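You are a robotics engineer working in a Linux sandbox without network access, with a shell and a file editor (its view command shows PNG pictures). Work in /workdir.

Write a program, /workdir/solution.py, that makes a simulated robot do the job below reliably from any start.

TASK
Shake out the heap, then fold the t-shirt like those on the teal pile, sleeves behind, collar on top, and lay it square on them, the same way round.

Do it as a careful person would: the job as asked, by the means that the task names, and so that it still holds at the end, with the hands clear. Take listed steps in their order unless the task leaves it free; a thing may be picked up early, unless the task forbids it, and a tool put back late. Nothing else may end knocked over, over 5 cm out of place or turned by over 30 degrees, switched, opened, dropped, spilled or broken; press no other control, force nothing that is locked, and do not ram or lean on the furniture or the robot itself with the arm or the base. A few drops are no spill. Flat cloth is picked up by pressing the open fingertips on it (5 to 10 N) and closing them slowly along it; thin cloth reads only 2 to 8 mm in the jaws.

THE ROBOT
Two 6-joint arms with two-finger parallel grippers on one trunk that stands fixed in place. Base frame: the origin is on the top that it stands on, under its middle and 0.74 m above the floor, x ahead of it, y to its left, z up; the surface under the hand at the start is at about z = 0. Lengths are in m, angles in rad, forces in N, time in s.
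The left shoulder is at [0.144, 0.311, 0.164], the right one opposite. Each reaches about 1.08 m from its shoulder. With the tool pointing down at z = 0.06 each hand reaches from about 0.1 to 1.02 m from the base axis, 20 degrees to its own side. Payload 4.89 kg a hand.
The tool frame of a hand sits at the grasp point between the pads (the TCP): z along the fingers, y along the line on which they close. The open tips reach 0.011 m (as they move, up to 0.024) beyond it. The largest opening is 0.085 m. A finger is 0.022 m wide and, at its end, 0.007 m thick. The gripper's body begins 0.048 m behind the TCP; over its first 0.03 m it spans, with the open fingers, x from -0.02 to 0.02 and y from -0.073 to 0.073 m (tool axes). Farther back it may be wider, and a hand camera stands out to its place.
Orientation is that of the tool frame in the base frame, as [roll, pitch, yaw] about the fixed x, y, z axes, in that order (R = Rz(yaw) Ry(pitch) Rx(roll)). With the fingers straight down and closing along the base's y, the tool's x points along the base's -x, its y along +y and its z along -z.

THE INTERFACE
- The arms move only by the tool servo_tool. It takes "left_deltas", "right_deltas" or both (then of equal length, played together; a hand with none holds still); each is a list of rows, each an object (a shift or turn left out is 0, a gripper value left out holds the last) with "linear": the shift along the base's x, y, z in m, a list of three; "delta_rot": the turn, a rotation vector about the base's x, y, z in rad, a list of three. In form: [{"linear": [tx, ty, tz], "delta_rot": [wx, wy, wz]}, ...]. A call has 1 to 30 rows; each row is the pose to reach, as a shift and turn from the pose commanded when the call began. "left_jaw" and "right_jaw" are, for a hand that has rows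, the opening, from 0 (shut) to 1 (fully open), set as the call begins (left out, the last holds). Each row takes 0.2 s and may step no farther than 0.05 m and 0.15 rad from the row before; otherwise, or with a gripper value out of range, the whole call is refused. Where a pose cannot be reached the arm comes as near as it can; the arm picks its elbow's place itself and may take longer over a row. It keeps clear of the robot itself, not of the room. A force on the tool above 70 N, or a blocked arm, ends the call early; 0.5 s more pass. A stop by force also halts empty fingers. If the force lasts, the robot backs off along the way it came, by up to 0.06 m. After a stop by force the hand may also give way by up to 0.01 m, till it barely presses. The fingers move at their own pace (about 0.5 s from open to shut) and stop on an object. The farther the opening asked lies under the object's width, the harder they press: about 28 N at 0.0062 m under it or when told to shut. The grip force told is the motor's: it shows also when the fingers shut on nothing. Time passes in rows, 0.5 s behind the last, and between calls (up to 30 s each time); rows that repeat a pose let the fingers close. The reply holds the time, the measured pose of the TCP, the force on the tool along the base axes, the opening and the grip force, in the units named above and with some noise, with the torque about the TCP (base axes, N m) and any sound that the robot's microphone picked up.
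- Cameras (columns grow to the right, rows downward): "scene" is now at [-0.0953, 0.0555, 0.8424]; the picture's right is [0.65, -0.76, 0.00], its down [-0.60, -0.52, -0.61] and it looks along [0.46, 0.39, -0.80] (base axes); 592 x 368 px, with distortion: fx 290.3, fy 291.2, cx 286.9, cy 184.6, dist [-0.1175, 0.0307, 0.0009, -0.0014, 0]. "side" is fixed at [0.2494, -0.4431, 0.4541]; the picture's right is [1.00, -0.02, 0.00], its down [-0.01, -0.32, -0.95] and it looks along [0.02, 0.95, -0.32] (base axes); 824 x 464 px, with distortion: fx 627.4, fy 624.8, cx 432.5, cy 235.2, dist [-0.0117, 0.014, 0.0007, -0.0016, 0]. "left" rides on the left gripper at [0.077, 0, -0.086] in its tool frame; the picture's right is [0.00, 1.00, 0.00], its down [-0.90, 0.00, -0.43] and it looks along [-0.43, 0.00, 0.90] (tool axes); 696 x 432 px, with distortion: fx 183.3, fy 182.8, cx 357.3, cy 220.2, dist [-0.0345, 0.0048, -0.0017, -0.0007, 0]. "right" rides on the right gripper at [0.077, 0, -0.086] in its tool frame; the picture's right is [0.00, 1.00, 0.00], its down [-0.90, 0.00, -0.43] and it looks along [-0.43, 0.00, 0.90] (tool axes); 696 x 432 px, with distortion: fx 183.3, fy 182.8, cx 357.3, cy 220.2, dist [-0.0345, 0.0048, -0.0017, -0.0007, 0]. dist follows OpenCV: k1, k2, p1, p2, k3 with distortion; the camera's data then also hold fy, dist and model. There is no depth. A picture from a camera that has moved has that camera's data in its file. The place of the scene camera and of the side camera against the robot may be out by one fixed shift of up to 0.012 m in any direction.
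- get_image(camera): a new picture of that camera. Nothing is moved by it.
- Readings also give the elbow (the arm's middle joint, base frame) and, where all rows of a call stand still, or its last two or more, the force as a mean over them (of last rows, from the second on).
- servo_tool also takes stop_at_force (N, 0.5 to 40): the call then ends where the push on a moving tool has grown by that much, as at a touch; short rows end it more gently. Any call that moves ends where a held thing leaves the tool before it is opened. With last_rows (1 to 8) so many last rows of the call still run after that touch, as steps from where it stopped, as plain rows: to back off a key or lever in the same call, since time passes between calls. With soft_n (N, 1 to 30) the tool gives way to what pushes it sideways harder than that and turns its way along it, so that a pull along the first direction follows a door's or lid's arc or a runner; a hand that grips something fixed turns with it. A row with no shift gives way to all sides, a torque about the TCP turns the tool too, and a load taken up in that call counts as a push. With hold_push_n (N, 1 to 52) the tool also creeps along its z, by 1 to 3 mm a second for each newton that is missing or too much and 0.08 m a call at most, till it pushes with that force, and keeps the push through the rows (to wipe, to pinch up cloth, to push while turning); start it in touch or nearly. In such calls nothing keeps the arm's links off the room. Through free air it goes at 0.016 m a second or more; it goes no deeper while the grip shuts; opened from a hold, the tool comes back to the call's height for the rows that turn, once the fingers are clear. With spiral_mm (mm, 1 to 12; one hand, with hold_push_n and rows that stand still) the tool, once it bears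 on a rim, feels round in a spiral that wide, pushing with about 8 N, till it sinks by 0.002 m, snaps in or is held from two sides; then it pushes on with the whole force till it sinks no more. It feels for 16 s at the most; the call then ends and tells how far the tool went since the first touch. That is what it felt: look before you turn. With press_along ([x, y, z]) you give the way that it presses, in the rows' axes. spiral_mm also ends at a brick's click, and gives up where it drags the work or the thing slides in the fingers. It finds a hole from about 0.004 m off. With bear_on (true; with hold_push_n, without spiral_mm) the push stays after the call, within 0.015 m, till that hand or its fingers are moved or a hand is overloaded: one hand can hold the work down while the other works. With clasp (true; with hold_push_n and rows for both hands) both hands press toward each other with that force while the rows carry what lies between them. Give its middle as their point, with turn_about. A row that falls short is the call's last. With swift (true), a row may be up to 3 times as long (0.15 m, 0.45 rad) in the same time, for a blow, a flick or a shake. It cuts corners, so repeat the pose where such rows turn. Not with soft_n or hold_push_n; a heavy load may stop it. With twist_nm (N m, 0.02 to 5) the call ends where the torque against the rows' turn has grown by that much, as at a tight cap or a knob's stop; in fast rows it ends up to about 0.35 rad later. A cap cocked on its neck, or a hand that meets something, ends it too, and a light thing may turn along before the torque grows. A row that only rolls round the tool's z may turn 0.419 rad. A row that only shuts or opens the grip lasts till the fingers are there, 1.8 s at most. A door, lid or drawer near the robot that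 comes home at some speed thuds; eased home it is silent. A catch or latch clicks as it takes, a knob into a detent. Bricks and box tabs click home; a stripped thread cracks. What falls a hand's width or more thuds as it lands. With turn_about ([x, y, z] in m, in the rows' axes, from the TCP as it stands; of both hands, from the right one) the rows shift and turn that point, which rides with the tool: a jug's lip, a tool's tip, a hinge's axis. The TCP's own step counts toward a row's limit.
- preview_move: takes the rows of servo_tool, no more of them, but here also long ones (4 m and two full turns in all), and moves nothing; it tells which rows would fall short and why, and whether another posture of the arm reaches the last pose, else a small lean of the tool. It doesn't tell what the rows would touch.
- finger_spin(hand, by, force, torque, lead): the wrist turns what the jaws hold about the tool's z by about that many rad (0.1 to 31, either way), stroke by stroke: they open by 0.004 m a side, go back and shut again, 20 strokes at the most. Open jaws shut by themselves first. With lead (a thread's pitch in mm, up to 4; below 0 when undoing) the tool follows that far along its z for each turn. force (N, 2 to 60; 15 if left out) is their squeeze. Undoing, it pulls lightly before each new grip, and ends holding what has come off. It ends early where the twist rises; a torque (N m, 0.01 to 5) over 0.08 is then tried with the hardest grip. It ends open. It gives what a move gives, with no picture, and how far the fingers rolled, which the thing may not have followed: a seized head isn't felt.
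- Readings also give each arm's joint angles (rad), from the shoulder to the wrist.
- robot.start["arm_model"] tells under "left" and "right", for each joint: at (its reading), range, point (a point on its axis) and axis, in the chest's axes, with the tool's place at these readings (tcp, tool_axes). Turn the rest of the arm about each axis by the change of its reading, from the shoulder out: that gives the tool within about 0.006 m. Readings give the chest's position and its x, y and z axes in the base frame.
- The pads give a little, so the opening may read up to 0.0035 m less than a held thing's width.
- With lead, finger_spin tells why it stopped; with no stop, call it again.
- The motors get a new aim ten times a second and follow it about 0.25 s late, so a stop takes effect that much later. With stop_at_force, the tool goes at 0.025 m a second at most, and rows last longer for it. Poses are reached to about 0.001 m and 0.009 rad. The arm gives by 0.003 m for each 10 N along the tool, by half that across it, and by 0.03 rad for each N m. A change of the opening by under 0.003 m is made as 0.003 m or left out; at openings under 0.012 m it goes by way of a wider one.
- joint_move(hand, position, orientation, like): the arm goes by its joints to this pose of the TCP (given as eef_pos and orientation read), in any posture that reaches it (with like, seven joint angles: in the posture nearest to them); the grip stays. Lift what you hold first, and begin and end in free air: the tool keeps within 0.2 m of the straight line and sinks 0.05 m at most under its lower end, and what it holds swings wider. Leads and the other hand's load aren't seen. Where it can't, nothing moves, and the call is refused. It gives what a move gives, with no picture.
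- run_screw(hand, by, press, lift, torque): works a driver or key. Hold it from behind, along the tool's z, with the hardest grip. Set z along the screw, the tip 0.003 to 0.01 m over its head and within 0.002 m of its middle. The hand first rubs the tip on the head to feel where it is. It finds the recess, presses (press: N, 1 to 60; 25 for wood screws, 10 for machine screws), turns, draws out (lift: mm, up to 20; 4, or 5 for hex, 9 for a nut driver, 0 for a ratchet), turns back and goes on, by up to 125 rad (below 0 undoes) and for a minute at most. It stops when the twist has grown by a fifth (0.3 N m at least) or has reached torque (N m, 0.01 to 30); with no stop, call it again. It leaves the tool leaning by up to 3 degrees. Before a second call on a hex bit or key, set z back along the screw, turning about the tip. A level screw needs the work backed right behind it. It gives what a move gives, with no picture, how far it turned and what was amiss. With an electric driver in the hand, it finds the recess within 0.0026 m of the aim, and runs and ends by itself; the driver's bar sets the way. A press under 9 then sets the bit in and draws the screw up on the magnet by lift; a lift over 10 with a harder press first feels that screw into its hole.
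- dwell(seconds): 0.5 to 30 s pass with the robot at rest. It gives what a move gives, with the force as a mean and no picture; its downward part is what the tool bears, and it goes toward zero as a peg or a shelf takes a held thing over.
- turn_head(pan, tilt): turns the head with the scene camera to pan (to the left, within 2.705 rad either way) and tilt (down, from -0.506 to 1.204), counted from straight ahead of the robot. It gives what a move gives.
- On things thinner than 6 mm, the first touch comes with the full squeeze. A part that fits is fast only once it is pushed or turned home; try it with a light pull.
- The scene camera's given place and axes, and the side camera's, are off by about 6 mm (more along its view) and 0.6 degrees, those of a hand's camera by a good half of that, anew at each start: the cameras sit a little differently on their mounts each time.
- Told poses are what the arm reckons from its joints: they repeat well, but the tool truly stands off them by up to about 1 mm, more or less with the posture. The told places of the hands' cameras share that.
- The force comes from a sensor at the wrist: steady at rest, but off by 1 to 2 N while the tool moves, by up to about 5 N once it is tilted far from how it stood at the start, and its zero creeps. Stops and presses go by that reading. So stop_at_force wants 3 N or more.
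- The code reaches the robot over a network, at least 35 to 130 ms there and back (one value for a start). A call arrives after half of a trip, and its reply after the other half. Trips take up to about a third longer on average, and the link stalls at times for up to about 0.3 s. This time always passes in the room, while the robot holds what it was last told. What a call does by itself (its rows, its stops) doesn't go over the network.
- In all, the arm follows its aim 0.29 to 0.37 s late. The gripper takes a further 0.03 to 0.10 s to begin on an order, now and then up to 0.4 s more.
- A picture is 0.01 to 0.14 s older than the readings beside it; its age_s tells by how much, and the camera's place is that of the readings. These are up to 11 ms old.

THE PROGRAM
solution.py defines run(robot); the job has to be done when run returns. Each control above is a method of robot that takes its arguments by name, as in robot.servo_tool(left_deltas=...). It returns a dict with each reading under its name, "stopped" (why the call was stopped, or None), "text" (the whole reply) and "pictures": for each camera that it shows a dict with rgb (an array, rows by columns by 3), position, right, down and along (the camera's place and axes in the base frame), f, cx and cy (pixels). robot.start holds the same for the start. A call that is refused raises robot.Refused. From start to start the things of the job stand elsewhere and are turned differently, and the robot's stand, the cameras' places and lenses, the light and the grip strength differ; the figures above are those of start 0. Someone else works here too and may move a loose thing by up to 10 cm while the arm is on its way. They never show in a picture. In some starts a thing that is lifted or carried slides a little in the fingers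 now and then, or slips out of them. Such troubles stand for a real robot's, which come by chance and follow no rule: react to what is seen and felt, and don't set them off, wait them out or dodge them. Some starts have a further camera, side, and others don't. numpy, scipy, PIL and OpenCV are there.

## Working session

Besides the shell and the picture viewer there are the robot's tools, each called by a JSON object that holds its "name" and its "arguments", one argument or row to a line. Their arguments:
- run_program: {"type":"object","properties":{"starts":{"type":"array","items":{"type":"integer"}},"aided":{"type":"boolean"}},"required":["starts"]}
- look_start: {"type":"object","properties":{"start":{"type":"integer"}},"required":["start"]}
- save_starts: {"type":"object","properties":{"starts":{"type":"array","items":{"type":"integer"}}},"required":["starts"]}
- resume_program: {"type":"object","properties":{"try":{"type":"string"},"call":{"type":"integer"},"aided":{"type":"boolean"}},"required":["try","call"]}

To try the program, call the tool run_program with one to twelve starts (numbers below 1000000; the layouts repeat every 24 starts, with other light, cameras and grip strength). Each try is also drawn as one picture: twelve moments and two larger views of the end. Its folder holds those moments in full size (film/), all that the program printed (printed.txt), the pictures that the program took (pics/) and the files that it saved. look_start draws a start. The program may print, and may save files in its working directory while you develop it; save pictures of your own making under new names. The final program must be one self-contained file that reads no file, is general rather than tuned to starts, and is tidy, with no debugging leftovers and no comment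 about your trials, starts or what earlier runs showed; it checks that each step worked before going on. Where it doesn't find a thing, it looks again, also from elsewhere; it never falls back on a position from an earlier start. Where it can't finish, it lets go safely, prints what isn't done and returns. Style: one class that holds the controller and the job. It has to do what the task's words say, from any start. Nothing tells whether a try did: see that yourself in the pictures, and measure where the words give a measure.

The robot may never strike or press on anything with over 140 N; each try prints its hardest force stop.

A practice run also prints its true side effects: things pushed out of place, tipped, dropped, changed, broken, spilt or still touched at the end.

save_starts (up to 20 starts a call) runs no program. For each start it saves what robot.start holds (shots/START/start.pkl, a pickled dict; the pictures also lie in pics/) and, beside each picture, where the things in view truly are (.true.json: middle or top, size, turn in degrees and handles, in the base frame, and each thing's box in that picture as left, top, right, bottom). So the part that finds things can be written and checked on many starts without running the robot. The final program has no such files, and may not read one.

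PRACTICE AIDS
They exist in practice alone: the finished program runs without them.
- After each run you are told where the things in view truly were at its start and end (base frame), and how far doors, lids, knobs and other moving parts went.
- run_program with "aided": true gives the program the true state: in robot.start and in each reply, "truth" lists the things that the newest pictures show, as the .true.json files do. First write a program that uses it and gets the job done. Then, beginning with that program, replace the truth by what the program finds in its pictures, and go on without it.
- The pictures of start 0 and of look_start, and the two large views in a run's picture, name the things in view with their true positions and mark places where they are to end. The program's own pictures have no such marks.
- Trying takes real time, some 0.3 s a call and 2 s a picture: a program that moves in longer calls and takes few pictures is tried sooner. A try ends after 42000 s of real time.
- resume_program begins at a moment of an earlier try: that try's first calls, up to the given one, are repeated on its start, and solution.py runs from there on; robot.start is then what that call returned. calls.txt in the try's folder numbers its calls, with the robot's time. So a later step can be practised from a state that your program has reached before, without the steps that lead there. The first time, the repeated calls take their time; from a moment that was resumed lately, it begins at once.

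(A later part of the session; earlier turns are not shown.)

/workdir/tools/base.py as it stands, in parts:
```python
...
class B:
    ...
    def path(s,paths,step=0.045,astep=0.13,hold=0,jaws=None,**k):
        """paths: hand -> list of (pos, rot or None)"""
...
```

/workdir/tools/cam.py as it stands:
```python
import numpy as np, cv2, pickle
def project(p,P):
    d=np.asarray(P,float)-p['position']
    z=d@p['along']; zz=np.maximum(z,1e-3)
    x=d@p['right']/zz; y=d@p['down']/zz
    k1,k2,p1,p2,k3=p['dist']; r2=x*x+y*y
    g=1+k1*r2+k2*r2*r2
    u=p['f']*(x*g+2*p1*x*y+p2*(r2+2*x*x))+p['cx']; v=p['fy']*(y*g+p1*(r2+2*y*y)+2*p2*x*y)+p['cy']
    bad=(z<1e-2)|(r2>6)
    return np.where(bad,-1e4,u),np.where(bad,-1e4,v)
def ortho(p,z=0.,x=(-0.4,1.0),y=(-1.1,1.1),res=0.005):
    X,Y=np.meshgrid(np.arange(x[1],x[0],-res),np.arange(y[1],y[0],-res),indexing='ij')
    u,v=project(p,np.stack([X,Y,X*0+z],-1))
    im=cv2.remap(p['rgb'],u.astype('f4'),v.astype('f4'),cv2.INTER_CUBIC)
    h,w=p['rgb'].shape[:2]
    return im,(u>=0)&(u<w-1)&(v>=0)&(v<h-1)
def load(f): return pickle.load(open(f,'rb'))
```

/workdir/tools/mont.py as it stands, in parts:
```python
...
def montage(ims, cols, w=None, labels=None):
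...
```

{"name": "run_program", "arguments": {
  "starts": [20,44,68,92,116,140,164,188,212,236,260,284],
  "aided": true
}}

```text
start 20: the program ran to its end; ended at 127 s after 111 calls; force stops 0; side effects: none; picture: runs/017_start20/film.png
truly, at the start (base frame, m): snowflake t-shirt middle [0.339, 0.298, 0.032], its own corners (two of the hem, then the upper outer ends) [[0.26, 0.29, 0.001], [0.333, 0.301, 0.001], [0.393, 0.201, 0.001], [0.281, 0.372, 0.001]], the middle of its top edge [0.424, 0.278, 0.005], 21% lying open; mailer leaflet middle [0.618, 0.88, 0.113], turned -90.0 degrees
truly, at the end (base frame, m): snowflake t-shirt middle [0.459, 0.077, 0.009], its own corners (two of the hem, then the upper outer ends) [[0.327, 0.245, 0.004], [0.278, -0.002, 0.005], [0.491, -0.159, 0.001], [0.609, 0.257, 0.005]], the middle of its top edge [0.493, 0.064, 0.001], 66% lying open; folded teal t-shirt middle [0.125, -0.197, 0.031], turned -115.0 degrees; folded teal t-shirt middle [0.13, -0.194, 0.01], turned -116.0 degrees

start 44: the program ran to its end; ended at 128 s after 111 calls; force stops 0; side effects: none; picture: runs/017_start44/film.png
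truly, at the start (base frame, m): snowflake t-shirt middle [0.34, 0.297, 0.032], its own corners (two of the hem, then the upper outer ends) [[0.261, 0.289, 0.001], [0.333, 0.301, 0.001], [0.393, 0.201, 0.001], [0.281, 0.372, 0.001]], the middle of its top edge [0.424, 0.278, 0.005], 21% lying open
truly, at the end (base frame, m): snowflake t-shirt middle [0.396, 0.106, 0.007], its own corners (two of the hem, then the upper outer ends) [[0.231, 0.261, 0.005], [0.229, -0.035, 0.002], [0.489, -0.115, 0.011], [0.503, 0.323, 0.004]], the middle of its top edge [0.438, 0.114, 0.002], 69% lying open; folded teal t-shirt middle [0.125, -0.197, 0.031], turned -115.0 degrees; folded teal t-shirt middle [0.13, -0.194, 0.01], turned -116.0 degrees

start 68: the program ran to its end; ended at 127 s after 111 calls; force stops 0; side effects: none; picture: runs/017_start68/film.png
truly, at the start (base frame, m): snowflake t-shirt middle [0.34, 0.297, 0.032], its own corners (two of the hem, then the upper outer ends) [[0.261, 0.289, 0.001], [0.333, 0.301, 0.001], [0.393, 0.201, 0.001], [0.281, 0.372, 0.001]], the middle of its top edge [0.424, 0.278, 0.005], 21% lying open
truly, at the end (base frame, m): snowflake t-shirt middle [0.462, 0.051, 0.011], its own corners (two of the hem, then the upper outer ends) [[0.433, 0.16, 0.002], [0.264, -0.004, 0.005], [0.498, -0.176, 0.001], [0.58, 0.261, 0.013]], the middle of its top edge [0.504, 0.057, 0.002], 55% lying open; folded teal t-shirt middle [0.125, -0.197, 0.031], turned -115.0 degrees; folded teal t-shirt middle [0.13, -0.194, 0.01], turned -116.0 degrees

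start 92: the program ran to its end; ended at 129 s after 111 calls; force stops 0; side effects: none; picture: runs/017_start92/film.png
truly, at the start (base frame, m): snowflake t-shirt middle [0.34, 0.297, 0.032], its own corners (two of the hem, then the upper outer ends) [[0.261, 0.289, 0.001], [0.333, 0.301, 0.001], [0.393, 0.201, 0.001], [0.281, 0.372, 0.001]], the middle of its top edge [0.424, 0.278, 0.005], 21% lying open
truly, at the end (base frame, m): snowflake t-shirt middle [0.47, 0.059, 0.008], its own corners (two of the hem, then the upper outer ends) [[0.331, 0.238, 0.007], [0.273, -0.003, 0.005], [0.502, -0.178, 0.005], [0.631, 0.246, 0.009]], the middle of its top edge [0.507, 0.046, 0.002], 69% lying open; folded teal t-shirt middle [0.125, -0.197, 0.031], turned -115.0 degrees; folded teal t-shirt middle [0.13, -0.194, 0.01], turned -116.0 degrees

start 116: the program ran to its end; ended at 153 s after 116 calls; force stops 0; side effects: none; picture: runs/017_start116/film.png
truly, at the start (base frame, m): snowflake t-shirt middle [0.339, 0.298, 0.032], its own corners (two of the hem, then the upper outer ends) [[0.26, 0.29, 0.001], [0.333, 0.301, 0.001], [0.393, 0.201, 0.001], [0.281, 0.372, 0.001]], the middle of its top edge [0.424, 0.278, 0.005], 21% lying open; mailer leaflet middle [0.618, 0.88, 0.113], turned -90.0 degrees
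truly, at the end (base frame, m): snowflake t-shirt middle [0.424, 0.163, 0.008], its own corners (two of the hem, then the upper outer ends) [[0.193, 0.171, 0.002], [0.336, -0.044, 0.005], [0.629, 0.031, 0.001], [0.409, 0.381, 0.004]], the middle of its top edge [0.51, 0.184, 0.002], 72% lying open; folded teal t-shirt middle [0.125, -0.197, 0.031], turned -115.0 degrees; folded teal t-shirt middle [0.13, -0.194, 0.01], turned -116.0 degrees

start 140: the program ran to its end; ended at 114 s after 111 calls; force stops 0; side effects: none; picture: runs/017_start140/film.png
truly, at the start (base frame, m): snowflake t-shirt middle [0.34, 0.297, 0.032], its own corners (two of the hem, then the upper outer ends) [[0.261, 0.289, 0.001], [0.333, 0.301, 0.001], [0.393, 0.201, 0.001], [0.281, 0.372, 0.001]], the middle of its top edge [0.424, 0.278, 0.005], 21% lying open; mailer leaflet middle [0.619, 0.88, 0.113], turned -90.0 degrees
truly, at the end (base frame, m): snowflake t-shirt middle [0.461, 0.065, 0.008], its own corners (two of the hem, then the upper outer ends) [[0.482, 0.119, 0.002], [0.227, 0.003, 0.009], [0.491, -0.165, 0.003], [0.616, 0.262, 0.007]], the middle of its top edge [0.477, 0.07, 0.002], 57% lying open; folded teal t-shirt middle [0.125, -0.197, 0.031], turned -115.0 degrees; folded teal t-shirt middle [0.13, -0.194, 0.01], turned -116.0 degrees

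start 164: the program ran to its end; ended at 122 s after 111 calls; force stops 0; side effects: none; picture: runs/017_start164/film.png
truly, at the start (base frame, m): snowflake t-shirt middle [0.339, 0.298, 0.032], its own corners (two of the hem, then the upper outer ends) [[0.26, 0.29, 0.001], [0.333, 0.301, 0.001], [0.393, 0.201, 0.001], [0.281, 0.372, 0.001]], the middle of its top edge [0.424, 0.278, 0.005], 21% lying open
truly, at the end (base frame, m): snowflake t-shirt middle [0.427, 0.095, 0.008], its own corners (two of the hem, then the upper outer ends) [[0.255, 0.208, 0.002], [0.344, -0.053, 0.01], [0.557, -0.113, 0.017], [0.502, 0.319, 0.008]], the middle of its top edge [0.557, 0.088, 0.008], 73% lying open; folded teal t-shirt middle [0.125, -0.197, 0.031], turned -115.0 degrees; folded teal t-shirt middle [0.13, -0.194, 0.01], turned -116.0 degrees

start 188: the program ran to its end; ended at 131 s after 111 calls; force stops 0; side effects: none; picture: runs/017_start188/film.png
truly, at the start (base frame, m): snowflake t-shirt middle [0.339, 0.298, 0.032], its own corners (two of the hem, then the upper outer ends) [[0.26, 0.29, 0.001], [0.333, 0.301, 0.001], [0.393, 0.201, 0.001], [0.281, 0.372, 0.001]], the middle of its top edge [0.424, 0.278, 0.005], 21% lying open; mailer leaflet middle [0.618, 0.88, 0.113], turned -90.0 degrees
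truly, at the end (base frame, m): snowflake t-shirt middle [0.472, 0.094, 0.008], its own corners (two of the hem, then the upper outer ends) [[0.272, 0.252, 0.002], [0.278, -0.046, 0.011], [0.573, -0.121, 0.002], [0.588, 0.309, 0.008]], the middle of its top edge [0.52, 0.101, 0.002], 72% lying open; folded teal t-shirt middle [0.125, -0.197, 0.031], turned -115.0 degrees; folded teal t-shirt middle [0.13, -0.194, 0.01], turned -116.0 degrees

start 212: the program ran to its end; ended at 114 s after 111 calls; force stops 0; side effects: none; picture: runs/017_start212/film.png
truly, at the start (base frame, m): snowflake t-shirt middle [0.339, 0.298, 0.032], its own corners (two of the hem, then the upper outer ends) [[0.26, 0.29, 0.001], [0.333, 0.301, 0.001], [0.393, 0.201, 0.001], [0.281, 0.372, 0.001]], the middle of its top edge [0.424, 0.278, 0.005], 21% lying open
truly, at the end (base frame, m): snowflake t-shirt middle [0.459, 0.108, 0.011], its own corners (two of the hem, then the upper outer ends) [[0.312, 0.242, 0.012], [0.411, 0.009, 0.009], [0.609, -0.073, 0.008], [0.5, 0.339, 0.007]], the middle of its top edge [0.484, 0.122, 0.002], 54% lying open; folded teal t-shirt middle [0.125, -0.197, 0.031], turned -115.0 degrees; folded teal t-shirt middle [0.13, -0.194, 0.01], turned -116.0 degrees

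start 236: the program ran to its end; ended at 129 s after 111 calls; force stops 0; side effects: none; picture: runs/017_start236/film.png
truly, at the start (base frame, m): snowflake t-shirt middle [0.34, 0.297, 0.032], its own corners (two of the hem, then the upper outer ends) [[0.261, 0.289, 0.001], [0.333, 0.301, 0.001], [0.393, 0.201, 0.001], [0.281, 0.372, 0.001]], the middle of its top edge [0.424, 0.278, 0.005], 21% lying open; folded teal t-shirt middle [0.125, -0.197, 0.031], turned -115.0 degrees
truly, at the end (base frame, m): snowflake t-shirt middle [0.415, 0.096, 0.009], its own corners (two of the hem, then the upper outer ends) [[0.309, 0.27, 0.002], [0.313, -0.031, 0.008], [0.509, -0.113, 0.001], [0.51, 0.305, 0.018]], the middle of its top edge [0.477, 0.079, 0.002], 61% lying open; folded teal t-shirt middle [0.125, -0.197, 0.031], turned -115.0 degrees; folded teal t-shirt middle [0.13, -0.194, 0.01], turned -116.0 degrees

start 260: the program ran to its end; ended at 133 s after 111 calls; force stops 0; side effects: none; picture: runs/017_start260/film.png
truly, at the start (base frame, m): snowflake t-shirt middle [0.34, 0.297, 0.032], its own corners (two of the hem, then the upper outer ends) [[0.261, 0.289, 0.001], [0.333, 0.301, 0.001], [0.393, 0.201, 0.001], [0.281, 0.372, 0.001]], the middle of its top edge [0.424, 0.278, 0.005], 21% lying open; mailer leaflet middle [0.619, 0.88, 0.113], turned -90.0 degrees
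truly, at the end (base frame, m): snowflake t-shirt middle [0.497, 0.057, 0.011], its own corners (two of the hem, then the upper outer ends) [[0.465, 0.183, 0.002], [0.489, -0.109, 0.014], [0.533, -0.151, 0.001], [0.55, 0.298, 0.013]], the middle of its top edge [0.493, 0.074, 0.002], 46% lying open; folded teal t-shirt middle [0.125, -0.197, 0.031], turned -115.0 degrees; folded teal t-shirt middle [0.13, -0.194, 0.01], turned -116.0 degrees

start 284: the program ran to its end; ended at 124 s after 111 calls; force stops 0; side effects: none; picture: runs/017_start284/film.png
truly, at the start (base frame, m): snowflake t-shirt middle [0.34, 0.297, 0.032], its own corners (two of the hem, then the upper outer ends) [[0.261, 0.289, 0.001], [0.333, 0.301, 0.001], [0.393, 0.201, 0.001], [0.281, 0.372, 0.001]], the middle of its top edge [0.424, 0.278, 0.005], 21% lying open
truly, at the end (base frame, m): snowflake t-shirt middle [0.458, 0.136, 0.008], its own corners (two of the hem, then the upper outer ends) [[0.248, 0.243, 0.002], [0.307, -0.034, 0.01], [0.606, -0.062, 0.006], [0.5, 0.363, 0.004]], the middle of its top edge [0.48, 0.14, 0.002], 70% lying open; folded teal t-shirt middle [0.125, -0.197, 0.031], turned -115.0 degrees; folded teal t-shirt middle [0.13, -0.194, 0.01], turned -116.0 degrees
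```

```bash
cd /workdir; grep -h RES runs/017_*/log.txt | sort -s -k2,2 | awk '$6<0.014' | sed 's/RES //; s/zpress/zp/; s/left/L/; s/right/R/' | cut -c1-150
```

```text
A L 4 z0 0.006 zp None zend 0.0275 dt 2.5 w 0.004 wlift 0.004 moved [ 0.006  0.004 -0.005] rel [-0.014  0.023 -0.008]
A L 1 z0 0.002 zp None zend 0.0299 dt 1.8 w 0.004 wlift 0.004 moved [ 0.02   0.002 -0.001] rel [-0.001  0.022 -0.007]
A R 1 z0 0.012 zp None zend 0.0297 dt 1.8 w 0.0028 wlift 0.0028 moved [ 0.011  0.007 -0.001] rel [-0.009 -0.012  0.005]
A L 6 z0 0.007 zp None zend 0.0295 dt 2.1 w 0.0052 wlift 0.0052 moved [ 0.008 -0.008 -0.005] rel [-0.012  0.012 -0.004]
A R 6 z0 0.002 zp None zend 0.0302 dt 2.1 w 0.0049 wlift 0.0049 moved [0.006 0.003 0.   ] rel [-0.015 -0.02  -0.012]
A L 3 z0 0.003 zp None zend 0.0295 dt 2.3 w 0.0041 wlift 0.0041 moved [ 0.013 -0.001 -0.002] rel [-0.006  0.019 -0.006]
A R 3 z0 0.008 zp None zend 0.0293 dt 2.3 w 0.0027 wlift 0.0027 moved [ 0.014  0.001 -0.001] rel [-0.007 -0.02   0.002]
A L 0 z0 0.002 zp None zend 0.0255 dt 2.5 w 0.0 wlift 0.0 moved [ 0.001  0.002 -0.001] rel [-0.069  0.009 -0.076]
A R 0 z0 0.013 zp None zend 0.0291 dt 2.5 w 0.0021 wlift 0.0021 moved [0.021 0.007 0.002] rel [ 0.    -0.013  0.01 ]
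A L 0 z0 0.002 zp None zend 0.0292 dt 1.9 w 0.0019 wlift 0.0019 moved [ 0.01  -0.     0.007] rel [-0.012  0.011 -0.003]
A R 0 z0 0.003 zp None zend 0.0299 dt 1.9 w 0.0019 wlift 0.0019 moved [0.021 0.002 0.012] rel [ 0.    -0.018  0.008]
A L 5 z0 0.010 zp None zend 0.0279 dt 2.1 w 0.004 wlift 0.004 moved [ 0.    -0.006 -0.005] rel [-0.021  0.015 -0.001]
A R 5 z0 0.006 zp None zend 0.0293 dt 2.1 w 0.0044 wlift 0.0044 moved [0.006 0.003 0.   ] rel [-0.013 -0.016 -0.008]
A L 2 z0 0.002 zp None zend 0.0296 dt 2.2 w 0.0041 wlift 0.0041 moved [ 0.019  0.002 -0.001] rel [-0.001  0.022 -0.007]
A R 2 z0 0.004 zp None zend 0.0286 dt 2.2 w 0.0044 wlift 0.0044 moved [ 0.015 -0.001 -0.003] rel [-0.004 -0.021 -0.004]
A L 7 z0 0.003 zp None zend 0.0282 dt 5.7 w 0.0036 wlift 0.0036 moved [0.002 0.002 0.001] rel [-0.022  0.027  0.003]
A R 7 z0 0.008 zp None zend 0.0288 dt 5.7 w 0.0029 wlift 0.0029 moved [0.007 0.005 0.001] rel [-0.01  -0.01  -0.003]
A L 5 z0 0.002 zp None zend 0.0306 dt 1.9 w 0.0032 wlift 0.0032 moved [0.    0.007 0.005] rel [-0.02   0.027  0.001]
A R 5 z0 0.002 zp None zend 0.03 dt 1.9 w 0.0044 wlift 0.0044 moved [ 0.005 -0.002  0.   ] rel [-0.014 -0.021 -0.006]
A L 2 z0 0.002 zp None zend 0.0286 dt 2.3 w 0.0037 wlift 0.0037 moved [ 0.011  0.    -0.001] rel [-0.01   0.02  -0.005]
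A R 2 z0 0.002 zp None zend 0.0285 dt 2.3 w 0.0037 wlift 0.0037 moved [ 0.006  0.003 -0.001] rel [-0.017 -0.015 -0.006]
A L 7 z0 0.009 zp None zend 0.0297 dt 2.7 w 0.0037 wlift 0.0037 moved [ 0.008 -0.008 -0.001] rel [-0.012  0.012  0.003]
A R 7 z0 0.005 zp None zend 0.0283 dt 2.7 w 0.0037 wlift 0.0037 moved [ 0.006  0.002 -0.001] rel [-0.011 -0.016  0.001]
B L 7 z0 0.002 zp 0.0297 zend 0.0266 dt 5.7 w 0.0043 wlift 0.0043 moved [-0.004 -0.001  0.   ] rel [-0.023  0.016 -0.   ]
B R 7 z0 0.004 zp 0.0301 zend 0.0268 dt 5.7 w 0.0048 wlift 0.0048 moved [0.01  0.001 0.001] rel [-0.01  -0.02   0.002]
B L 4 z0 0.002 zp 0.0305 zend 0.0269 dt 2.3 w 0.0036 wlift 0.0036 moved [ 0.02   0.004 -0.001] rel [-0.001  0.019 -0.013]
B R 4 z0 0.008 zp 0.0295 zend 0.0276 dt 2.3 w 0.0032 wlift 0.0032 moved [0.    0.005 0.003] rel [-0.021 -0.01   0.003]
B L 1 z0 0.010 zp 0.0303 zend 0.0271 dt 1.9 w 0.0023 wlift 0.0023 moved [0.011 0.    0.002] rel [-0.011  0.013  0.009]
B R 1 z0 0.002 zp 0.0297 zend 0.0274 dt 1.9 w 0.0029 wlift 0.0029 moved [ 0.015 -0.    -0.001] rel [-0.005 -0.02  -0.002]
B L 6 z0 0.002 zp 0.0298 zend 0.0263 dt 5.7 w 0.0044 wlift 0.0044 moved [0.016 0.002 0.005] rel [-0.003  0.022  0.002]
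B R 6 z0 0.011 zp 0.03 zend 0.028 dt 5.7 w 0.0024 wlift 0.0024 moved [0.006 0.003 0.   ] rel [-0.011 -0.015  0.007]
B L 3 z0 0.008 zp 0.0304 zend 0.0259 dt 2.4 w 0.0 wlift 0.0 moved [-0.002  0.002 -0.001] rel [-0.065  0.017 -0.07 ]
B R 3 z0 0.007 zp 0.0299 zend 0.0278 dt 2.4 w 0.0029 wlift 0.0029 moved [ 0.005  0.004 -0.001] rel [-0.011 -0.011 -0.001]
B L 3 z0 0.011 zp 0.0294 zend 0.0276 dt 1.9 w 0.0024 wlift 0.0024 moved [ 0.008 -0.007 -0.007] rel [-0.013  0.016  0.   ]
B R 3 z0 0.003 zp 0.029 zend 0.0277 dt 1.9 w 0.0041 wlift 0.0041 moved [ 0.01  -0.002  0.   ] rel [-0.001 -0.023 -0.009]
B L 0 z0 0.002 zp 0.0305 zend 0.0286 dt 5.7 w 0.0021 wlift 0.0021 moved [ 0.018 -0.     0.006] rel [-0.003  0.018 -0.004]
B R 0 z0 0.005 zp 0.0293 zend 0.0269 dt 5.7 w 0.0036 wlift 0.0032 moved [0.017 0.002 0.004] rel [-0.004 -0.019  0.006]
B L 5 z0 0.002 zp 0.0299 zend 0.029 dt 5.6 w 0.0031 wlift 0.0031 moved [ 0.021 -0.001 -0.001] rel [ 0.026 -0.    -0.075]
B R 5 z0 0.001 zp 0.0295 zend 0.0286 dt 5.6 w 0.0061 wlift 0.0051 moved [ 0.016 -0.001  0.   ] rel [ 0.007 -0.016 -0.012]
B L 2 z0 0.004 zp 0.03 zend 0.0282 dt 2.1 w 0.0023 wlift 0.0023 moved [-0.002 -0.001  0.   ] rel [-0.017  0.006  0.009]
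B R 2 z0 0.010 zp 0.0289 zend 0.0261 dt 2.1 w 0.0021 wlift 0.0021 moved [0.02  0.002 0.   ] rel [-0.001 -0.018  0.008]
B L 0 z0 0.002 zp 0.0301 zend 0.0275 dt 5.8 w 0.002 wlift 0.002 moved [ 0.01  -0.001  0.008] rel [-0.012  0.012  0.006]
B R 0 z0 0.010 zp 0.0292 zend 0.0275 dt 5.8 w 0.0036 wlift 0.0036 moved [ 0.017  0.003 -0.003] rel [-0.003 -0.018  0.003]
B L 5 z0 0.002 zp 0.0299 zend 0.0279 dt 2.4 w 0.0025 wlift 0.0025 moved [ 0.02  -0.001 -0.001] rel [ 0.005  0.005 -0.076]
B R 5 z0 0.002 zp 0.0297 zend 0.0283 dt 2.4 w 0.004 wlift 0.004 moved [ 0.002  0.004 -0.001] rel [-0.019 -0.014 -0.005]
B L 2 z0 0.011 zp 0.0296 zend 0.0255 dt 5.8 w 0.0 wlift 0.0 moved [ 0.001 -0.002 -0.001] rel [-0.061  0.014 -0.072]
B R 2 z0 0.011 zp 0.029 zend 0.0265 dt 5.8 w 0.0031 wlift 0.0031 moved [ 0.008  0.004 -0.008] rel [-0.01  -0.011 -0.004]
C L 2 z0 0.004 zp 0.0299 zend 0.028 dt 5.7 w 0.004 wlift 0.004 moved [ 0.008 -0.001  0.004] rel [-0.01   0.018 -0.001]
C L 7 z0 0.002 zp 0.0302 zend 0.0289 dt 2.1 w 0.0028 wlift 0.0028 moved [ 0.02  -0.001 -0.001] rel [ 0.012 -0.003 -0.076]
C R 7 z0 0.010 zp 0.0295 zend 0.027 dt 2.1 w 0.0032 wlift 0.0032 moved [0.011 0.008 0.   ] rel [-0.01  -0.012  0.007]
C L 4 z0 0.010 zp 0.0294 zend 0.0287 dt 2.2 w 0.0043 wlift 0.0043 moved [ 0.005 -0.006  0.001] rel [-0.014  0.014  0.007]
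C R 4 z0 0.002 zp 0.0301 zend 0.0281 dt 2.2 w 0.0055 wlift 0.0052 moved [-0.007  0.004 -0.001] rel [-0.027 -0.018 -0.017]
C L 1 z0 0.009 zp 0.0292 zend 0.0263 dt 2.4 w 0.0036 wlift 0.0036 moved [ 0.009  0.    -0.003] rel [-0.01   0.02   0.003]
C R 1 z0 0.002 zp 0.0293 zend 0.0276 dt 2.4 w 0.0027 wlift 0.0027 moved [0.009 0.    0.007] rel [-0.013 -0.017  0.   ]
C L 6 z0 0.008 zp 0.0306 zend 0.0257 dt 2.8 w 0.0 wlift 0.0 moved [ 0.022  0.    -0.005] rel [-0.048  0.013 -0.074]
C R 6 z0 0.003 zp 0.0297 zend 0.0278 dt 2.8 w 0.0025 wlift 0.0025 moved [ 0.014 -0.003  0.   ] rel [-0.005 -0.022 -0.003]
C L 6 z0 0.006 zp 0.0302 zend 0.029 dt 2.4 w 0.0041 wlift 0.0041 moved [ 0.024  0.004 -0.005] rel [ 0.004  0.02  -0.013]
C R 6 z0 0.007 zp 0.03 zend 0.0293 dt 2.4 w 0.0067 wlift 0.0065 moved [ 0.02  -0.001 -0.005] rel [-0.002 -0.022 -0.004]
C L 3 z0 0.012 zp 0.0302 zend 0.0267 dt 2.2 w 0.004 wlift 0.004 moved [ 0.01  -0.007 -0.005] rel [-0.009  0.013  0.004]
C R 3 z0 0.005 zp 0.0301 zend 0.0288 dt 2.2 w 0.0036 wlift 0.0036 moved [0.005 0.006 0.007] rel [-0.011 -0.012  0.004]
C L 0 z0 0.002 zp 0.0296 zend 0.0284 dt 1.8 w 0.0037 wlift 0.0031 moved [ 0.02   0.002 -0.001] rel [-0.001  0.022 -0.004]
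C R 0 z0 0.002 zp 0.0295 zend 0.0272 dt 1.8 w 0.0024 wlift 0.0024 moved [0.01  0.001 0.003] rel [-0.014 -0.014  0.009]
C L 5 z0 0.004 zp 0.0311 zend 0.0277 dt 2.6 w 0.0023 wlift 0.0023 moved [-0.003 -0.002  0.   ] rel [-0.026 -0.005  0.   ]
C R 5 z0 0.009 zp 0.0303 zend 0.0277 dt 2.6 w 0.0031 wlift 0.0031 moved [0.004 0.002 0.002] rel [-0.01  -0.011 -0.004]
C L 3 z0 0.010 zp 0.0302 zend 0.0289 dt 1.9 w 0.004 wlift 0.004 moved [ 0.006 -0.005 -0.009] rel [-0.013  0.012 -0.002]
C R 3 z0 0.002 zp 0.0291 zend 0.0286 dt 1.9 w 0.0052 wlift 0.0052 moved [0.006 0.007 0.004] rel [-0.012 -0.014 -0.001]
C L 0 z0 0.002 zp 0.0294 zend 0.0281 dt 2.1 w 0.0025 wlift 0.0025 moved [0.012 0.001 0.   ] rel [-0.009  0.018 -0.004]
C R 0 z0 0.002 zp 0.0302 zend 0.0283 dt 2.1 w 0.0031 wlift 0.0031 moved [ 0.008  0.008 -0.001] rel [-0.01  -0.016 -0.01 ]
C L 5 z0 0.006 zp 0.0295 zend 0.0272 dt 2.4 w 0.002 wlift 0.002 moved [ 0.009 -0.007 -0.003] rel [-0.012  0.011 -0.001]
C R 5 z0 0.004 zp 0.029 zend 0.0267 dt 2.4 w 0.0031 wlift 0.0031 moved [0.007 0.004 0.   ] rel [-0.006 -0.015 -0.006]
D L 5 z0 0.002 zp 0.0303 zend 0.026 dt 5.6 w 0.0053 wlift 0.0053 moved [ 0.008  0.001 -0.001] rel [-0.016  0.024 -0.006]
D R 5 z0 0.011 zp 0.0305 zend 0.0283 dt 5.6 w 0.0032 wlift 0.0032 moved [ 0.01   0.    -0.007] rel [-0.017 -0.02   0.   ]
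D L 2 z0 0.002 zp 0.0301 zend 0.0265 dt 1.6 w 0.0024 wlift 0.0024 moved [-0.     0.002  0.005] rel [-0.019  0.024 -0.022]
D R 2 z0 0.011 zp 0.0294 zend 0.0268 dt 1.6 w 0.0032 wlift 0.0032 moved [0.012 0.009 0.   ] rel [-0.013 -0.01   0.008]
D L 7 z0 0.004 zp 0.0306 zend 0.0301 dt 1.9 w 0.0061 wlift 0.0061 moved [ 0.023  0.003 -0.003] rel [-0.004  0.024 -0.008]
D R 7 z0 0.002 zp 0.03 zend 0.0304 dt 1.9 w 0.0067 wlift 0.0064 moved [ 0.008 -0.002 -0.001] rel [-0.    -0.033 -0.042]
D L 4 z0 0.002 zp 0.0297 zend 0.0264 dt 1.7 w 0.0015 wlift 0.0015 moved [-0.005 -0.     0.007] rel [-0.03   0.024 -0.016]
D R 4 z0 0.009 zp 0.0296 zend 0.0266 dt 1.7 w 0.002 wlift 0.0015 moved [0.015 0.01  0.003] rel [-0.01  -0.009  0.008]
D L 1 z0 0.002 zp 0.03 zend 0.0257 dt 5.7 w 0.0 wlift 0.0 moved [0.005 0.001 0.   ] rel [-0.069 -0.006 -0.067]
D L 1 z0 0.004 zp 0.0292 zend 0.0265 dt 3.4 w 0.0019 wlift 0.0019 moved [ 0.009 -0.004  0.002] rel [-0.017  0.015  0.005]
D L 6 z0 0.002 zp 0.0299 zend 0.0266 dt 2.4 w 0.004 wlift 0.0036 moved [ 0.014 -0.     0.001] rel [-0.013  0.022 -0.008]
D R 6 z0 0.006 zp 0.0302 zend 0.0289 dt 2.4 w 0.0047 wlift 0.0044 moved [ 0.008 -0.    -0.003] rel [-0.012 -0.025 -0.019]
D L 3 z0 0.002 zp 0.0297 zend 0.0261 dt 5.6 w 0.0024 wlift 0.0024 moved [-0.008  0.002  0.001] rel [-0.02   0.015 -0.044]
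D R 3 z0 0.001 zp 0.0298 zend 0.0272 dt 5.6 w 0.0051 wlift 0.0051 moved [ 0.008 -0.001  0.   ] rel [-0.026 -0.02  -0.018]
D L 0 z0 0.002 zp 0.0315 zend 0.0265 dt 5.7 w 0.0021 wlift 0.0021 moved [0.01  0.003 0.   ] rel [-0.017  0.02  -0.001]
D R 0 z0 0.011 zp 0.0302 zend 0.0258 dt 5.7 w 0.0 wlift 0.0 moved [-0.002  0.002 -0.006] rel [-0.072  0.004 -0.064]
D L 6 z0 0.002 zp 0.0301 zend 0.0294 dt 1.6 w 0.0052 wlift 0.0052 moved [ 0.016  0.002 -0.001] rel [-0.011  0.023 -0.004]
D R 6 z0 0.002 zp 0.03 zend 0.0293 dt 1.6 w 0.004 wlift 0.004 moved [0.005 0.008 0.   ] rel [-0.016 -0.016 -0.017]
D L 3 z0 0.002 zp 0.0299 zend 0.0276 dt 5.7 w 0.0068 wlift 0.0037 moved [ 0.02   0.    -0.001] rel [-0.001  0.021 -0.009]
D R 3 z0 0.002 zp 0.0299 zend 0.028 dt 5.7 w 0.004 wlift 0.004 moved [ 0.009  0.004 -0.001] rel [-0.013 -0.017 -0.008]
D L 0 z0 0.002 zp 0.0306 zend 0.0255 dt 2.4 w 0.0 wlift 0.0 moved [0.003 0.001 0.002] rel [-0.069 -0.003 -0.068]
D R 0 z0 0.002 zp 0.03 zend 0.0267 dt 2.4 w 0.002 wlift 0.002 moved [ 0.006 -0.002  0.   ] rel [-0.021  0.004 -0.007]
E L 0 z0 0.002 zp 0.03 zend 0.0262 dt 5.7 w 0.0043 wlift 0.0043 moved [ 0.014 -0.001  0.   ] rel [-0.022  0.015 -0.004]
E R 0 z0 0.010 zp 0.03 zend 0.026 dt 5.7 w 0.0 wlift 0.0 moved [ 0.001 -0.     0.   ] rel [-0.085  0.016 -0.068]
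E L 5 z0 0.002 zp 0.0298 zend 0.0273 dt 2.3 w 0.002 wlift 0.002 moved [-0.003  0.001  0.   ] rel [-0.02   0.016 -0.061]
E R 5 z0 0.008 zp 0.0301 zend 0.0282 dt 2.3 w 0.0032 wlift 0.0032 moved [0.013 0.007 0.003] rel [-0.021 -0.011  0.005]
E L 2 z0 0.013 zp 0.0303 zend 0.0266 dt 2.9 w 0.0041 wlift 0.0041 moved [ 0.022  0.001 -0.008] rel [-0.016  0.018  0.002]
E R 2 z0 0.002 zp 0.0292 zend 0.0277 dt 2.9 w 0.0035 wlift 0.0035 moved [ 0.014  0.007 -0.001] rel [-0.025 -0.017 -0.017]
E L 7 z0 0.002 zp 0.0292 zend 0.0265 dt 5.7 w 0.0041 wlift 0.0041 moved [ 0.021  0.    -0.001] rel [-0.013  0.021 -0.006]
E R 7 z0 0.011 zp 0.0295 zend 0.028 dt 5.7 w 0.0024 wlift 0.0024 moved [ 0.021  0.006 -0.002] rel [-0.01  -0.012  0.005]
E L 4 z0 0.008 zp 0.0303 zend 0.0256 dt 2.1 w 0.0 wlift 0.0 moved [-0.001  0.002  0.   ] rel [-0.079  0.012 -0.069]
E R 4 z0 0.008 zp 0.0299 zend 0.0283 dt 2.1 w 0.0025 wlift 0.0025 moved [0.019 0.007 0.   ] rel [-0.01  -0.009 -0.003]
E L 4 z0 0.005 zp 0.0297 zend 0.0272 dt 2.3 w 0.0036 wlift 0.0036 moved [ 0.03   0.008 -0.001] rel [-0.004  0.029  0.   ]
E R 4 z0 0.004 zp 0.0289 zend 0.0275 dt 2.3 w 0.0024 wlift 0.0024 moved [ 0.01   0.004 -0.001] rel [-0.027  0.017 -0.043]
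E L 1 z0 0.009 zp 0.0301 zend 0.0263 dt 5.8 w 0.0044 wlift 0.0044 moved [ 0.018  0.    -0.001] rel [-0.017  0.019  0.003]
E L 6 z0 0.002 zp 0.0294 zend 0.0257 dt 5.7 w 0.0 wlift 0.0 moved [-0.002 -0.001  0.   ] rel [-0.077  0.004 -0.076]
E L 3 z0 0.008 zp 0.0302 zend 0.0275 dt 2.1 w 0.0023 wlift 0.0023 moved [ 0.004  0.003 -0.003] rel [-0.027  0.004  0.008]
E R 3 z0 0.013 zp 0.0287 zend 0.0268 dt 2.1 w 0.0021 wlift 0.0021 moved [ 0.023  0.01  -0.004] rel [-0.011 -0.01   0.002]
E L 1 z0 0.012 zp 0.0301 zend 0.0264 dt 2.0 w 0.0032 wlift 0.0032 moved [ 0.022  0.004 -0.005] rel [-0.014  0.024  0.002]
E R 1 z0 0.011 zp 0.0297 zend 0.0294 dt 2.0 w 0.0044 wlift 0.0044 moved [ 0.023  0.    -0.007] rel [-0.012 -0.02  -0.   ]
E L 6 z0 0.002 zp 0.0303 zend 0.0259 dt 5.7 w 0.0 wlift 0.0 moved [-0.003 -0.003  0.   ] rel [-0.078 -0.006 -0.076]
E R 6 z0 0.002 zp 0.0297 zend 0.0273 dt 5.7 w 0.004 wlift 0.0031 moved [0.02  0.005 0.   ] rel [-0.022 -0.007 -0.01 ]
E L 3 z0 0.006 zp 0.0295 zend 0.0256 dt 1.8 w 0.0 wlift 0.0 moved [-0.001 -0.     0.   ] rel [-0.078  0.005 -0.071]
E R 3 z0 0.004 zp 0.0296 zend 0.0278 dt 1.8 w 0.0027 wlift 0.0027 moved [0.021 0.011 0.007] rel [-0.013 -0.005 -0.005]
F L 3 z0 0.008 zp 0.0302 zend 0.0261 dt 5.7 w 0.0048 wlift 0.0048 moved [ 0.009 -0.004 -0.003] rel [-0.012  0.014  0.006]
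F L 0 z0 0.002 zp 0.0292 zend 0.0265 dt 5.6 w 0.0056 wlift 0.0056 moved [0.018 0.003 0.002] rel [-0.002  0.023  0.001]
F R 0 z0 0.011 zp 0.0293 zend 0.0263 dt 5.6 w 0.004 wlift 0.004 moved [0.009 0.007 0.004] rel [-0.011 -0.014  0.012]
F L 5 z0 0.006 zp 0.03 zend 0.0264 dt 5.7 w 0.0072 wlift 0.0064 moved [ 0.012 -0.003  0.001] rel [-0.01   0.018  0.004]
F R 5 z0 0.002 zp 0.0298 zend 0.0269 dt 5.7 w 0.0067 wlift 0.0064 moved [-0.006  0.003  0.   ] rel [-0.018 -0.02  -0.014]
F L 2 z0 0.007 zp 0.0296 zend 0.0263 dt 5.7 w 0.0053 wlift 0.0053 moved [ 0.012 -0.003 -0.006] rel [-0.012  0.015  0.002]
F R 2 z0 0.005 zp 0.0292 zend 0.0264 dt 5.7 w 0.006 wlift 0.0036 moved [0.009 0.006 0.   ] rel [-0.012 -0.015  0.004]
F L 7 z0 0.003 zp 0.0303 zend 0.0261 dt 5.7 w 0.0055 wlift 0.0032 moved [0.01  0.001 0.   ] rel [-0.01   0.02  -0.004]
F R 7 z0 0.003 zp 0.0304 zend 0.0273 dt 5.7 w 0.0044 wlift 0.0044 moved [0.011 0.004 0.003] rel [-0.01  -0.017  0.002]
F L 7 z0 0.002 zp 0.0303 zend 0.0281 dt 5.7 w 0.0048 wlift 0.0043 moved [ 0.029 -0.003 -0.001] rel [0.01  0.014 0.001]
F R 7 z0 0.007 zp 0.0304 zend 0.0284 dt 5.7 w 0.0077 wlift 0.0077 moved [ 0.02  -0.    -0.006] rel [-0.001 -0.021 -0.005]
F L 4 z0 0.010 zp 0.0301 zend 0.0261 dt 5.7 w 0.0061 wlift 0.004 moved [ 0.011 -0.007 -0.001] rel [-0.012  0.015  0.006]
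F R 4 z0 0.007 zp 0.0305 zend 0.0265 dt 5.7 w 0.0047 wlift 0.0047 moved [ 0.012  0.004 -0.001] rel [-0.009 -0.016  0.003]
F L 1 z0 0.002 zp 0.03 zend 0.0257 dt 5.6 w 0.0061 wlift 0.0048 moved [ 0.019  0.001 -0.001] rel [-0.001  0.021 -0.001]
F R 1 z0 0.010 zp 0.0301 zend 0.0261 dt 5.6 w 0.0037 wlift 0.0037 moved [ 0.022  0.002 -0.003] rel [-0.    -0.019  0.005]
F L 6 z0 0.002 zp 0.031 zend 0.0271 dt 5.7 w 0.0044 wlift 0.0023 moved [-0.003  0.004  0.002] rel [-0.028  0.023  0.01 ]
F R 6 z0 0.007 zp 0.0292 zend 0.026 dt 5.7 w 0.0039 wlift 0.0039 moved [ 0.009  0.003 -0.002] rel [-0.013 -0.014  0.004]
F L 4 z0 0.005 zp 0.0297 zend 0.0261 dt 5.8 w 0.0048 wlift 0.0048 moved [ 0.001  0.001 -0.001] rel [-0.019  0.021  0.003]
F R 4 z0 0.002 zp 0.0302 zend 0.026 dt 5.8 w 0.0048 wlift 0.0048 moved [0.008 0.005 0.001] rel [-0.012 -0.016  0.001]
F L 1 z0 0.002 zp 0.03 zend 0.0261 dt 5.7 w 0.0047 wlift 0.0043 moved [ 0.01  -0.001  0.005] rel [-0.01   0.02   0.005]
F R 1 z0 0.002 zp 0.0299 zend 0.0258 dt 5.7 w 0.0053 wlift 0.0053 moved [ 0.008  0.001 -0.001] rel [-0.011 -0.022 -0.007]
F L 6 z0 0.005 zp 0.0298 zend 0.0257 dt 5.8 w 0.0037 wlift 0.0037 moved [ 0.012 -0.001 -0.003] rel [-0.013  0.012 -0.001]
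F R 6 z0 0.004 zp 0.0297 zend 0.0265 dt 5.8 w 0.0041 wlift 0.0037 moved [0.012 0.003 0.004] rel [-0.008 -0.017  0.003]
G L 6 z0 0.002 zp 0.0302 zend 0.0277 dt 5.7 w 0.0043 wlift 0.0043 moved [-0.004 -0.003  0.   ] rel [-0.022  0.012 -0.001]
G R 6 z0 0.004 zp 0.03 zend 0.0272 dt 5.7 w 0.004 wlift 0.004 moved [0.005 0.001 0.   ] rel [-0.016 -0.019  0.002]
G L 3 z0 0.002 zp 0.0299 zend 0.0279 dt 1.8 w 0.0 wlift 0.0 moved [ 0.008 -0.001 -0.001] rel [-0.067 -0.006 -0.076]
G R 3 z0 0.010 zp 0.0294 zend 0.0277 dt 1.8 w 0.0032 wlift 0.0032 moved [-0.     0.005  0.   ] rel [-0.021 -0.012  0.003]
G L 0 z0 0.002 zp 0.0296 zend 0.027 dt 5.7 w 0.002 wlift 0.002 moved [0.005 0.004 0.   ] rel [-0.016  0.019 -0.001]
G R 0 z0 0.005 zp 0.0299 zend 0.027 dt 5.7 w 0.0023 wlift 0.0023 moved [ 0.006 -0.002 -0.003] rel [-0.017 -0.01  -0.001]
G L 5 z0 0.002 zp 0.0292 zend 0.0266 dt 1.7 w 0.002 wlift 0.002 moved [ 0.003 -0.003  0.   ] rel [-0.014  0.021 -0.007]
G R 5 z0 0.011 zp 0.0298 zend 0.0266 dt 1.7 w 0.0024 wlift 0.0024 moved [ 0.009  0.008 -0.001] rel [-0.011 -0.011  0.007]
G L 2 z0 0.011 zp 0.0306 zend 0.0256 dt 5.8 w 0.0 wlift 0.0 moved [ 0.002 -0.001 -0.001] rel [-0.06   0.008 -0.07 ]
G R 2 z0 0.004 zp 0.0298 zend 0.0273 dt 5.8 w 0.0029 wlift 0.0029 moved [ 0.005  0.002 -0.002] rel [-0.013 -0.009 -0.002]
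G L 2 z0 0.010 zp 0.03 zend 0.027 dt 1.6 w 0.0024 wlift 0.0024 moved [ 0.01  -0.    -0.008] rel [-0.01   0.019 -0.   ]
G R 2 z0 0.006 zp 0.0305 zend 0.0289 dt 1.6 w 0.0031 wlift 0.0031 moved [0.01  0.003 0.002] rel [-0.006 -0.02  -0.013]
G L 7 z0 0.002 zp 0.0314 zend 0.0294 dt 1.8 w 0.0029 wlift 0.0029 moved [ 0.01  -0.001 -0.001] rel [ 0.004  0.027 -0.041]
G R 7 z0 0.003 zp 0.0304 zend 0.0284 dt 1.8 w 0.0036 wlift 0.0036 moved [ 0.007  0.001 -0.002] rel [-0.003 -0.015 -0.028]
G L 4 z0 0.003 zp 0.0305 zend 0.0267 dt 5.7 w 0.002 wlift 0.002 moved [ 0.002 -0.    -0.002] rel [-0.022  0.013 -0.068]
G R 4 z0 0.002 zp 0.0301 zend 0.0285 dt 5.7 w 0.0048 wlift 0.0041 moved [0.002 0.004 0.   ] rel [-0.018 -0.022 -0.039]
G L 1 z0 0.005 zp 0.031 zend 0.027 dt 2.3 w 0.0021 wlift 0.0021 moved [ 0.001 -0.001 -0.001] rel [-0.006 -0.004 -0.008]
G R 1 z0 0.012 zp 0.0297 zend 0.026 dt 2.3 w 0.0 wlift 0.0 moved [ 0.01   0.003 -0.002] rel [-0.057 -0.009 -0.067]
G L 7 z0 0.002 zp 0.0306 zend 0.0297 dt 5.8 w 0.0028 wlift 0.0028 moved [ 0.008  0.002 -0.001] rel [-0.015  0.025 -0.024]
G R 7 z0 0.002 zp 0.0301 zend 0.0273 dt 5.8 w 0.0068 wlift 0.006 moved [0.003 0.004 0.   ] rel [-0.01  -0.026 -0.016]
G L 4 z0 0.002 zp 0.0299 zend 0.0268 dt 5.7 w 0.0025 wlift 0.0025 moved [ 0.001  0.    -0.001] rel [-0.011  0.012 -0.055]
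G R 4 z0 0.002 zp 0.0299 zend 0.0266 dt 5.7 w 0.0043 wlift 0.0043 moved [ 0.002  0.007 -0.001] rel [-0.016 -0.015 -0.008]
G L 1 z0 0.011 zp 0.0296 zend 0.0256 dt 2.6 w 0.0 wlift 0.0 moved [ 0.    -0.002 -0.001] rel [-0.062  0.02  -0.067]
G R 1 z0 0.013 zp 0.03 zend 0.0269 dt 2.6 w 0.002 wlift 0.002 moved [ 0.006  0.006 -0.005] rel [-0.011 -0.006  0.   ]
H L 1 z0 0.002 zp 0.0299 zend 0.0274 dt 5.7 w 0.0032 wlift 0.0032 moved [ 0.001 -0.003  0.   ] rel [-0.018  0.015 -0.008]
H R 1 z0 0.011 zp 0.0292 zend 0.0266 dt 5.7 w 0.0019 wlift 0.0019 moved [ 0.021  0.007 -0.001] rel [ 0.    -0.012  0.007]
H L 6 z0 0.002 zp 0.0292 zend 0.0268 dt 5.7 w 0.002 wlift 0.002 moved [ 0.002  0.001 -0.001] rel [ 0.     0.003 -0.076]
H R 6 z0 0.006 zp 0.03 zend 0.027 dt 5.7 w 0.0036 wlift 0.0036 moved [0.003 0.012 0.007] rel [-0.018 -0.01   0.011]
H L 3 z0 0.013 zp 0.03 zend 0.0281 dt 2.2 w 0.0043 wlift 0.0043 moved [ 0.008 -0.007 -0.009] rel [-0.012  0.013  0.   ]
H R 3 z0 0.002 zp 0.0298 zend 0.0282 dt 2.2 w 0.0049 wlift 0.0049 moved [-0.001  0.006 -0.001] rel [-0.029 -0.013 -0.012]
H L 0 z0 0.002 zp 0.0295 zend 0.0276 dt 5.6 w 0.002 wlift 0.002 moved [ 0.01  -0.002  0.008] rel [-0.013  0.014  0.001]
H R 0 z0 0.002 zp 0.03 zend 0.0264 dt 5.6 w 0.0 wlift 0.0 moved [0.005 0.001 0.   ] rel [-0.067 -0.005 -0.076]
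H L 5 z0 0.008 zp 0.0302 zend 0.0256 dt 2.3 w 0.0 wlift 0.0 moved [-0.001  0.001  0.   ] rel [-0.061  0.014 -0.07 ]
H R 5 z0 0.004 zp 0.0298 zend 0.0274 dt 2.3 w 0.0025 wlift 0.0025 moved [0.007 0.001 0.003] rel [-0.004 -0.017 -0.009]
H L 5 z0 0.002 zp 0.0301 zend 0.0269 dt 2.4 w 0.0043 wlift 0.0043 moved [ 0.023 -0.005  0.   ] rel [0.003 0.015 0.001]
H R 5 z0 0.003 zp 0.0295 zend 0.0281 dt 2.4 w 0.0065 wlift 0.0065 moved [ 0.012 -0.002 -0.001] rel [-0.006 -0.019 -0.01 ]
H L 2 z0 0.013 zp 0.0299 zend 0.027 dt 2.0 w 0.004 wlift 0.004 moved [ 0.006 -0.009  0.   ] rel [-0.015  0.011  0.007]
H R 2 z0 0.012 zp 0.0287 zend 0.027 dt 2.0 w 0.0032 wlift 0.0032 moved [ 0.012  0.007 -0.004] rel [-0.008 -0.012  0.005]
H L 7 z0 0.002 zp 0.0303 zend 0.0257 dt 5.6 w 0.0 wlift 0.0 moved [-0.002 -0.     0.   ] rel [-0.062  0.008 -0.076]
H L 4 z0 0.003 zp 0.0313 zend 0.0281 dt 2.1 w 0.0023 wlift 0.0023 moved [-0.005 -0.003  0.002] rel [-0.019  0.005  0.01 ]
H R 4 z0 0.009 zp 0.0295 zend 0.0271 dt 2.1 w 0.0029 wlift 0.0029 moved [0.008 0.006 0.004] rel [-0.009 -0.007 -0.005]
H L 2 z0 0.012 zp 0.0301 zend 0.0285 dt 2.2 w 0.0032 wlift 0.0032 moved [ 0.009  0.009 -0.004] rel [-0.015  0.023 -0.004]
H R 2 z0 0.007 zp 0.0299 zend 0.0283 dt 2.2 w 0.0048 wlift 0.0048 moved [ 0.002  0.004 -0.004] rel [-0.017 -0.014 -0.01 ]
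H L 7 z0 0.002 zp 0.0291 zend 0.0259 dt 5.7 w 0.0 wlift 0.0 moved [-0.004  0.     0.   ] rel [-0.058 -0.001 -0.076]
H R 7 z0 0.004 zp 0.0301 zend 0.0272 dt 5.7 w 0.0087 wlift 0.0056 moved [ 0.003 -0.002 -0.003] rel [-0.024 -0.02  -0.007]
H L 4 z0 0.007 zp 0.03 zend 0.0255 dt 2.2 w 0.0 wlift 0.0 moved [-0.001  0.001  0.   ] rel [-0.061  0.016 -0.072]
H R 4 z0 0.006 zp 0.0296 zend 0.0273 dt 2.2 w 0.0031 wlift 0.0031 moved [ 0.004  0.001 -0.001] rel [-0.011 -0.013 -0.002]
```

```bash
cd /workdir
python3 - <<'E'
import sys,glob; sys.path.insert(0,'tools')
from ov import *
fs=sorted(glob.glob('runs/017_*/p[012]F_*.pkl'))[:8]+sorted(glob.glob('runs/017_*/p[012]A_*.pkl'))[:8]
def t(f):
    p,tr=load(f); im=np.clip(p['rgb'][165:325,257:457,::-1]*1.8,0,255).astype('u1')
    return cv2.resize(im,None,fx=2,fy=2,interpolation=cv2.INTER_CUBIC)
cv2.imwrite('view/a.png',montage([t(f) for f in fs],4,400,[f[-16:] for f in fs]))
E
grep -B8 -A3 "RES F left 0" runs/017_start140/log.txt | cut -c1-170
```

```text
servo_tool t 28.2 real 11.1 stop  L [0.35, 0.2795, 0.1499] [0.3, 0.0, -0.3] 0.0252 R [0.3498, -0.0598, 0.1498] [0.3, 0.4, -0.3] 0.0256 []
servo_tool t 31.9 real 8.0 stop  L [0.432, 0.2148, 0.032] [0.7, -0.2, 0.3] 0.06 R [0.3982, -0.0415, 0.0315] [0.4, -0.2, 0.1] 0.0604 []
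servo_tool t 32.7 real 17.0 stop  L [0.4322, 0.2149, 0.0292] [0.5, 0.6, 0.0] 0.06 R [0.398, -0.0413, 0.0293] [0.2, -0.2, 0.0] 0.0604 []
servo_tool t 34.9 real 54.9 stop  L [0.4323, 0.2145, 0.0242] [1.0, 0.4, 5.7] 0.0424 R [0.398, -0.0413, 0.0242] [0.2, 1.0, 6.7] 0.0428 []
servo_tool t 36.2 real 35.5 stop  L [0.4332, 0.2144, 0.0259] [1.7, -0.1, 9.7] 0.0252 R [0.3988, -0.0411, 0.0259] [1.6, 0.9, 8.8] 0.0244 []
servo_tool t 37.4 real 36.6 stop  L [0.4326, 0.2143, 0.0264] [1.8, -0.3, 7.7] 0.0128 R [0.3993, -0.0414, 0.0263] [1.7, -0.1, 7.5] 0.0148 []
servo_tool t 43.0 real 180.6 stop  L [0.4325, 0.2145, 0.0265] [0.9, -1.6, 7.2] 0.0056 R [0.3983, -0.0413, 0.0263] [-0.1, -0.5, 6.5] 0.004 []
servo_tool t 44.1 real 32.1 stop  L [0.4709, 0.209, 0.1016] [0.1, -0.3, -1.1] 0.0056 R [0.4359, -0.0474, 0.1005] [0.4, 0.1, 0.1] 0.004 []
RES F left 0 z0 0.002 zpress 0.0292 zend 0.0265 dt 5.6 w 0.0056 wlift 0.0056 moved [0.018 0.003 0.002] rel [-0.002  0.023  0.001]
pic p0F_left real 2.8
     {'centre': [0.562, 0.043, 0.02], 'corners': [[0.427, -0.072, 0.087], [0.63, -0.175, 0.002], [0.668, 0.262, 0.009], [0.472, 0.232, 0.079]], 'top_z': 0.098, 'own_corne
RES F right 0 z0 0.011 zpress 0.0293 zend 0.0263 dt 5.6 w 0.004 wlift 0.004 moved [0.009 0.007 0.004] rel [-0.011 -0.014  0.012]
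```

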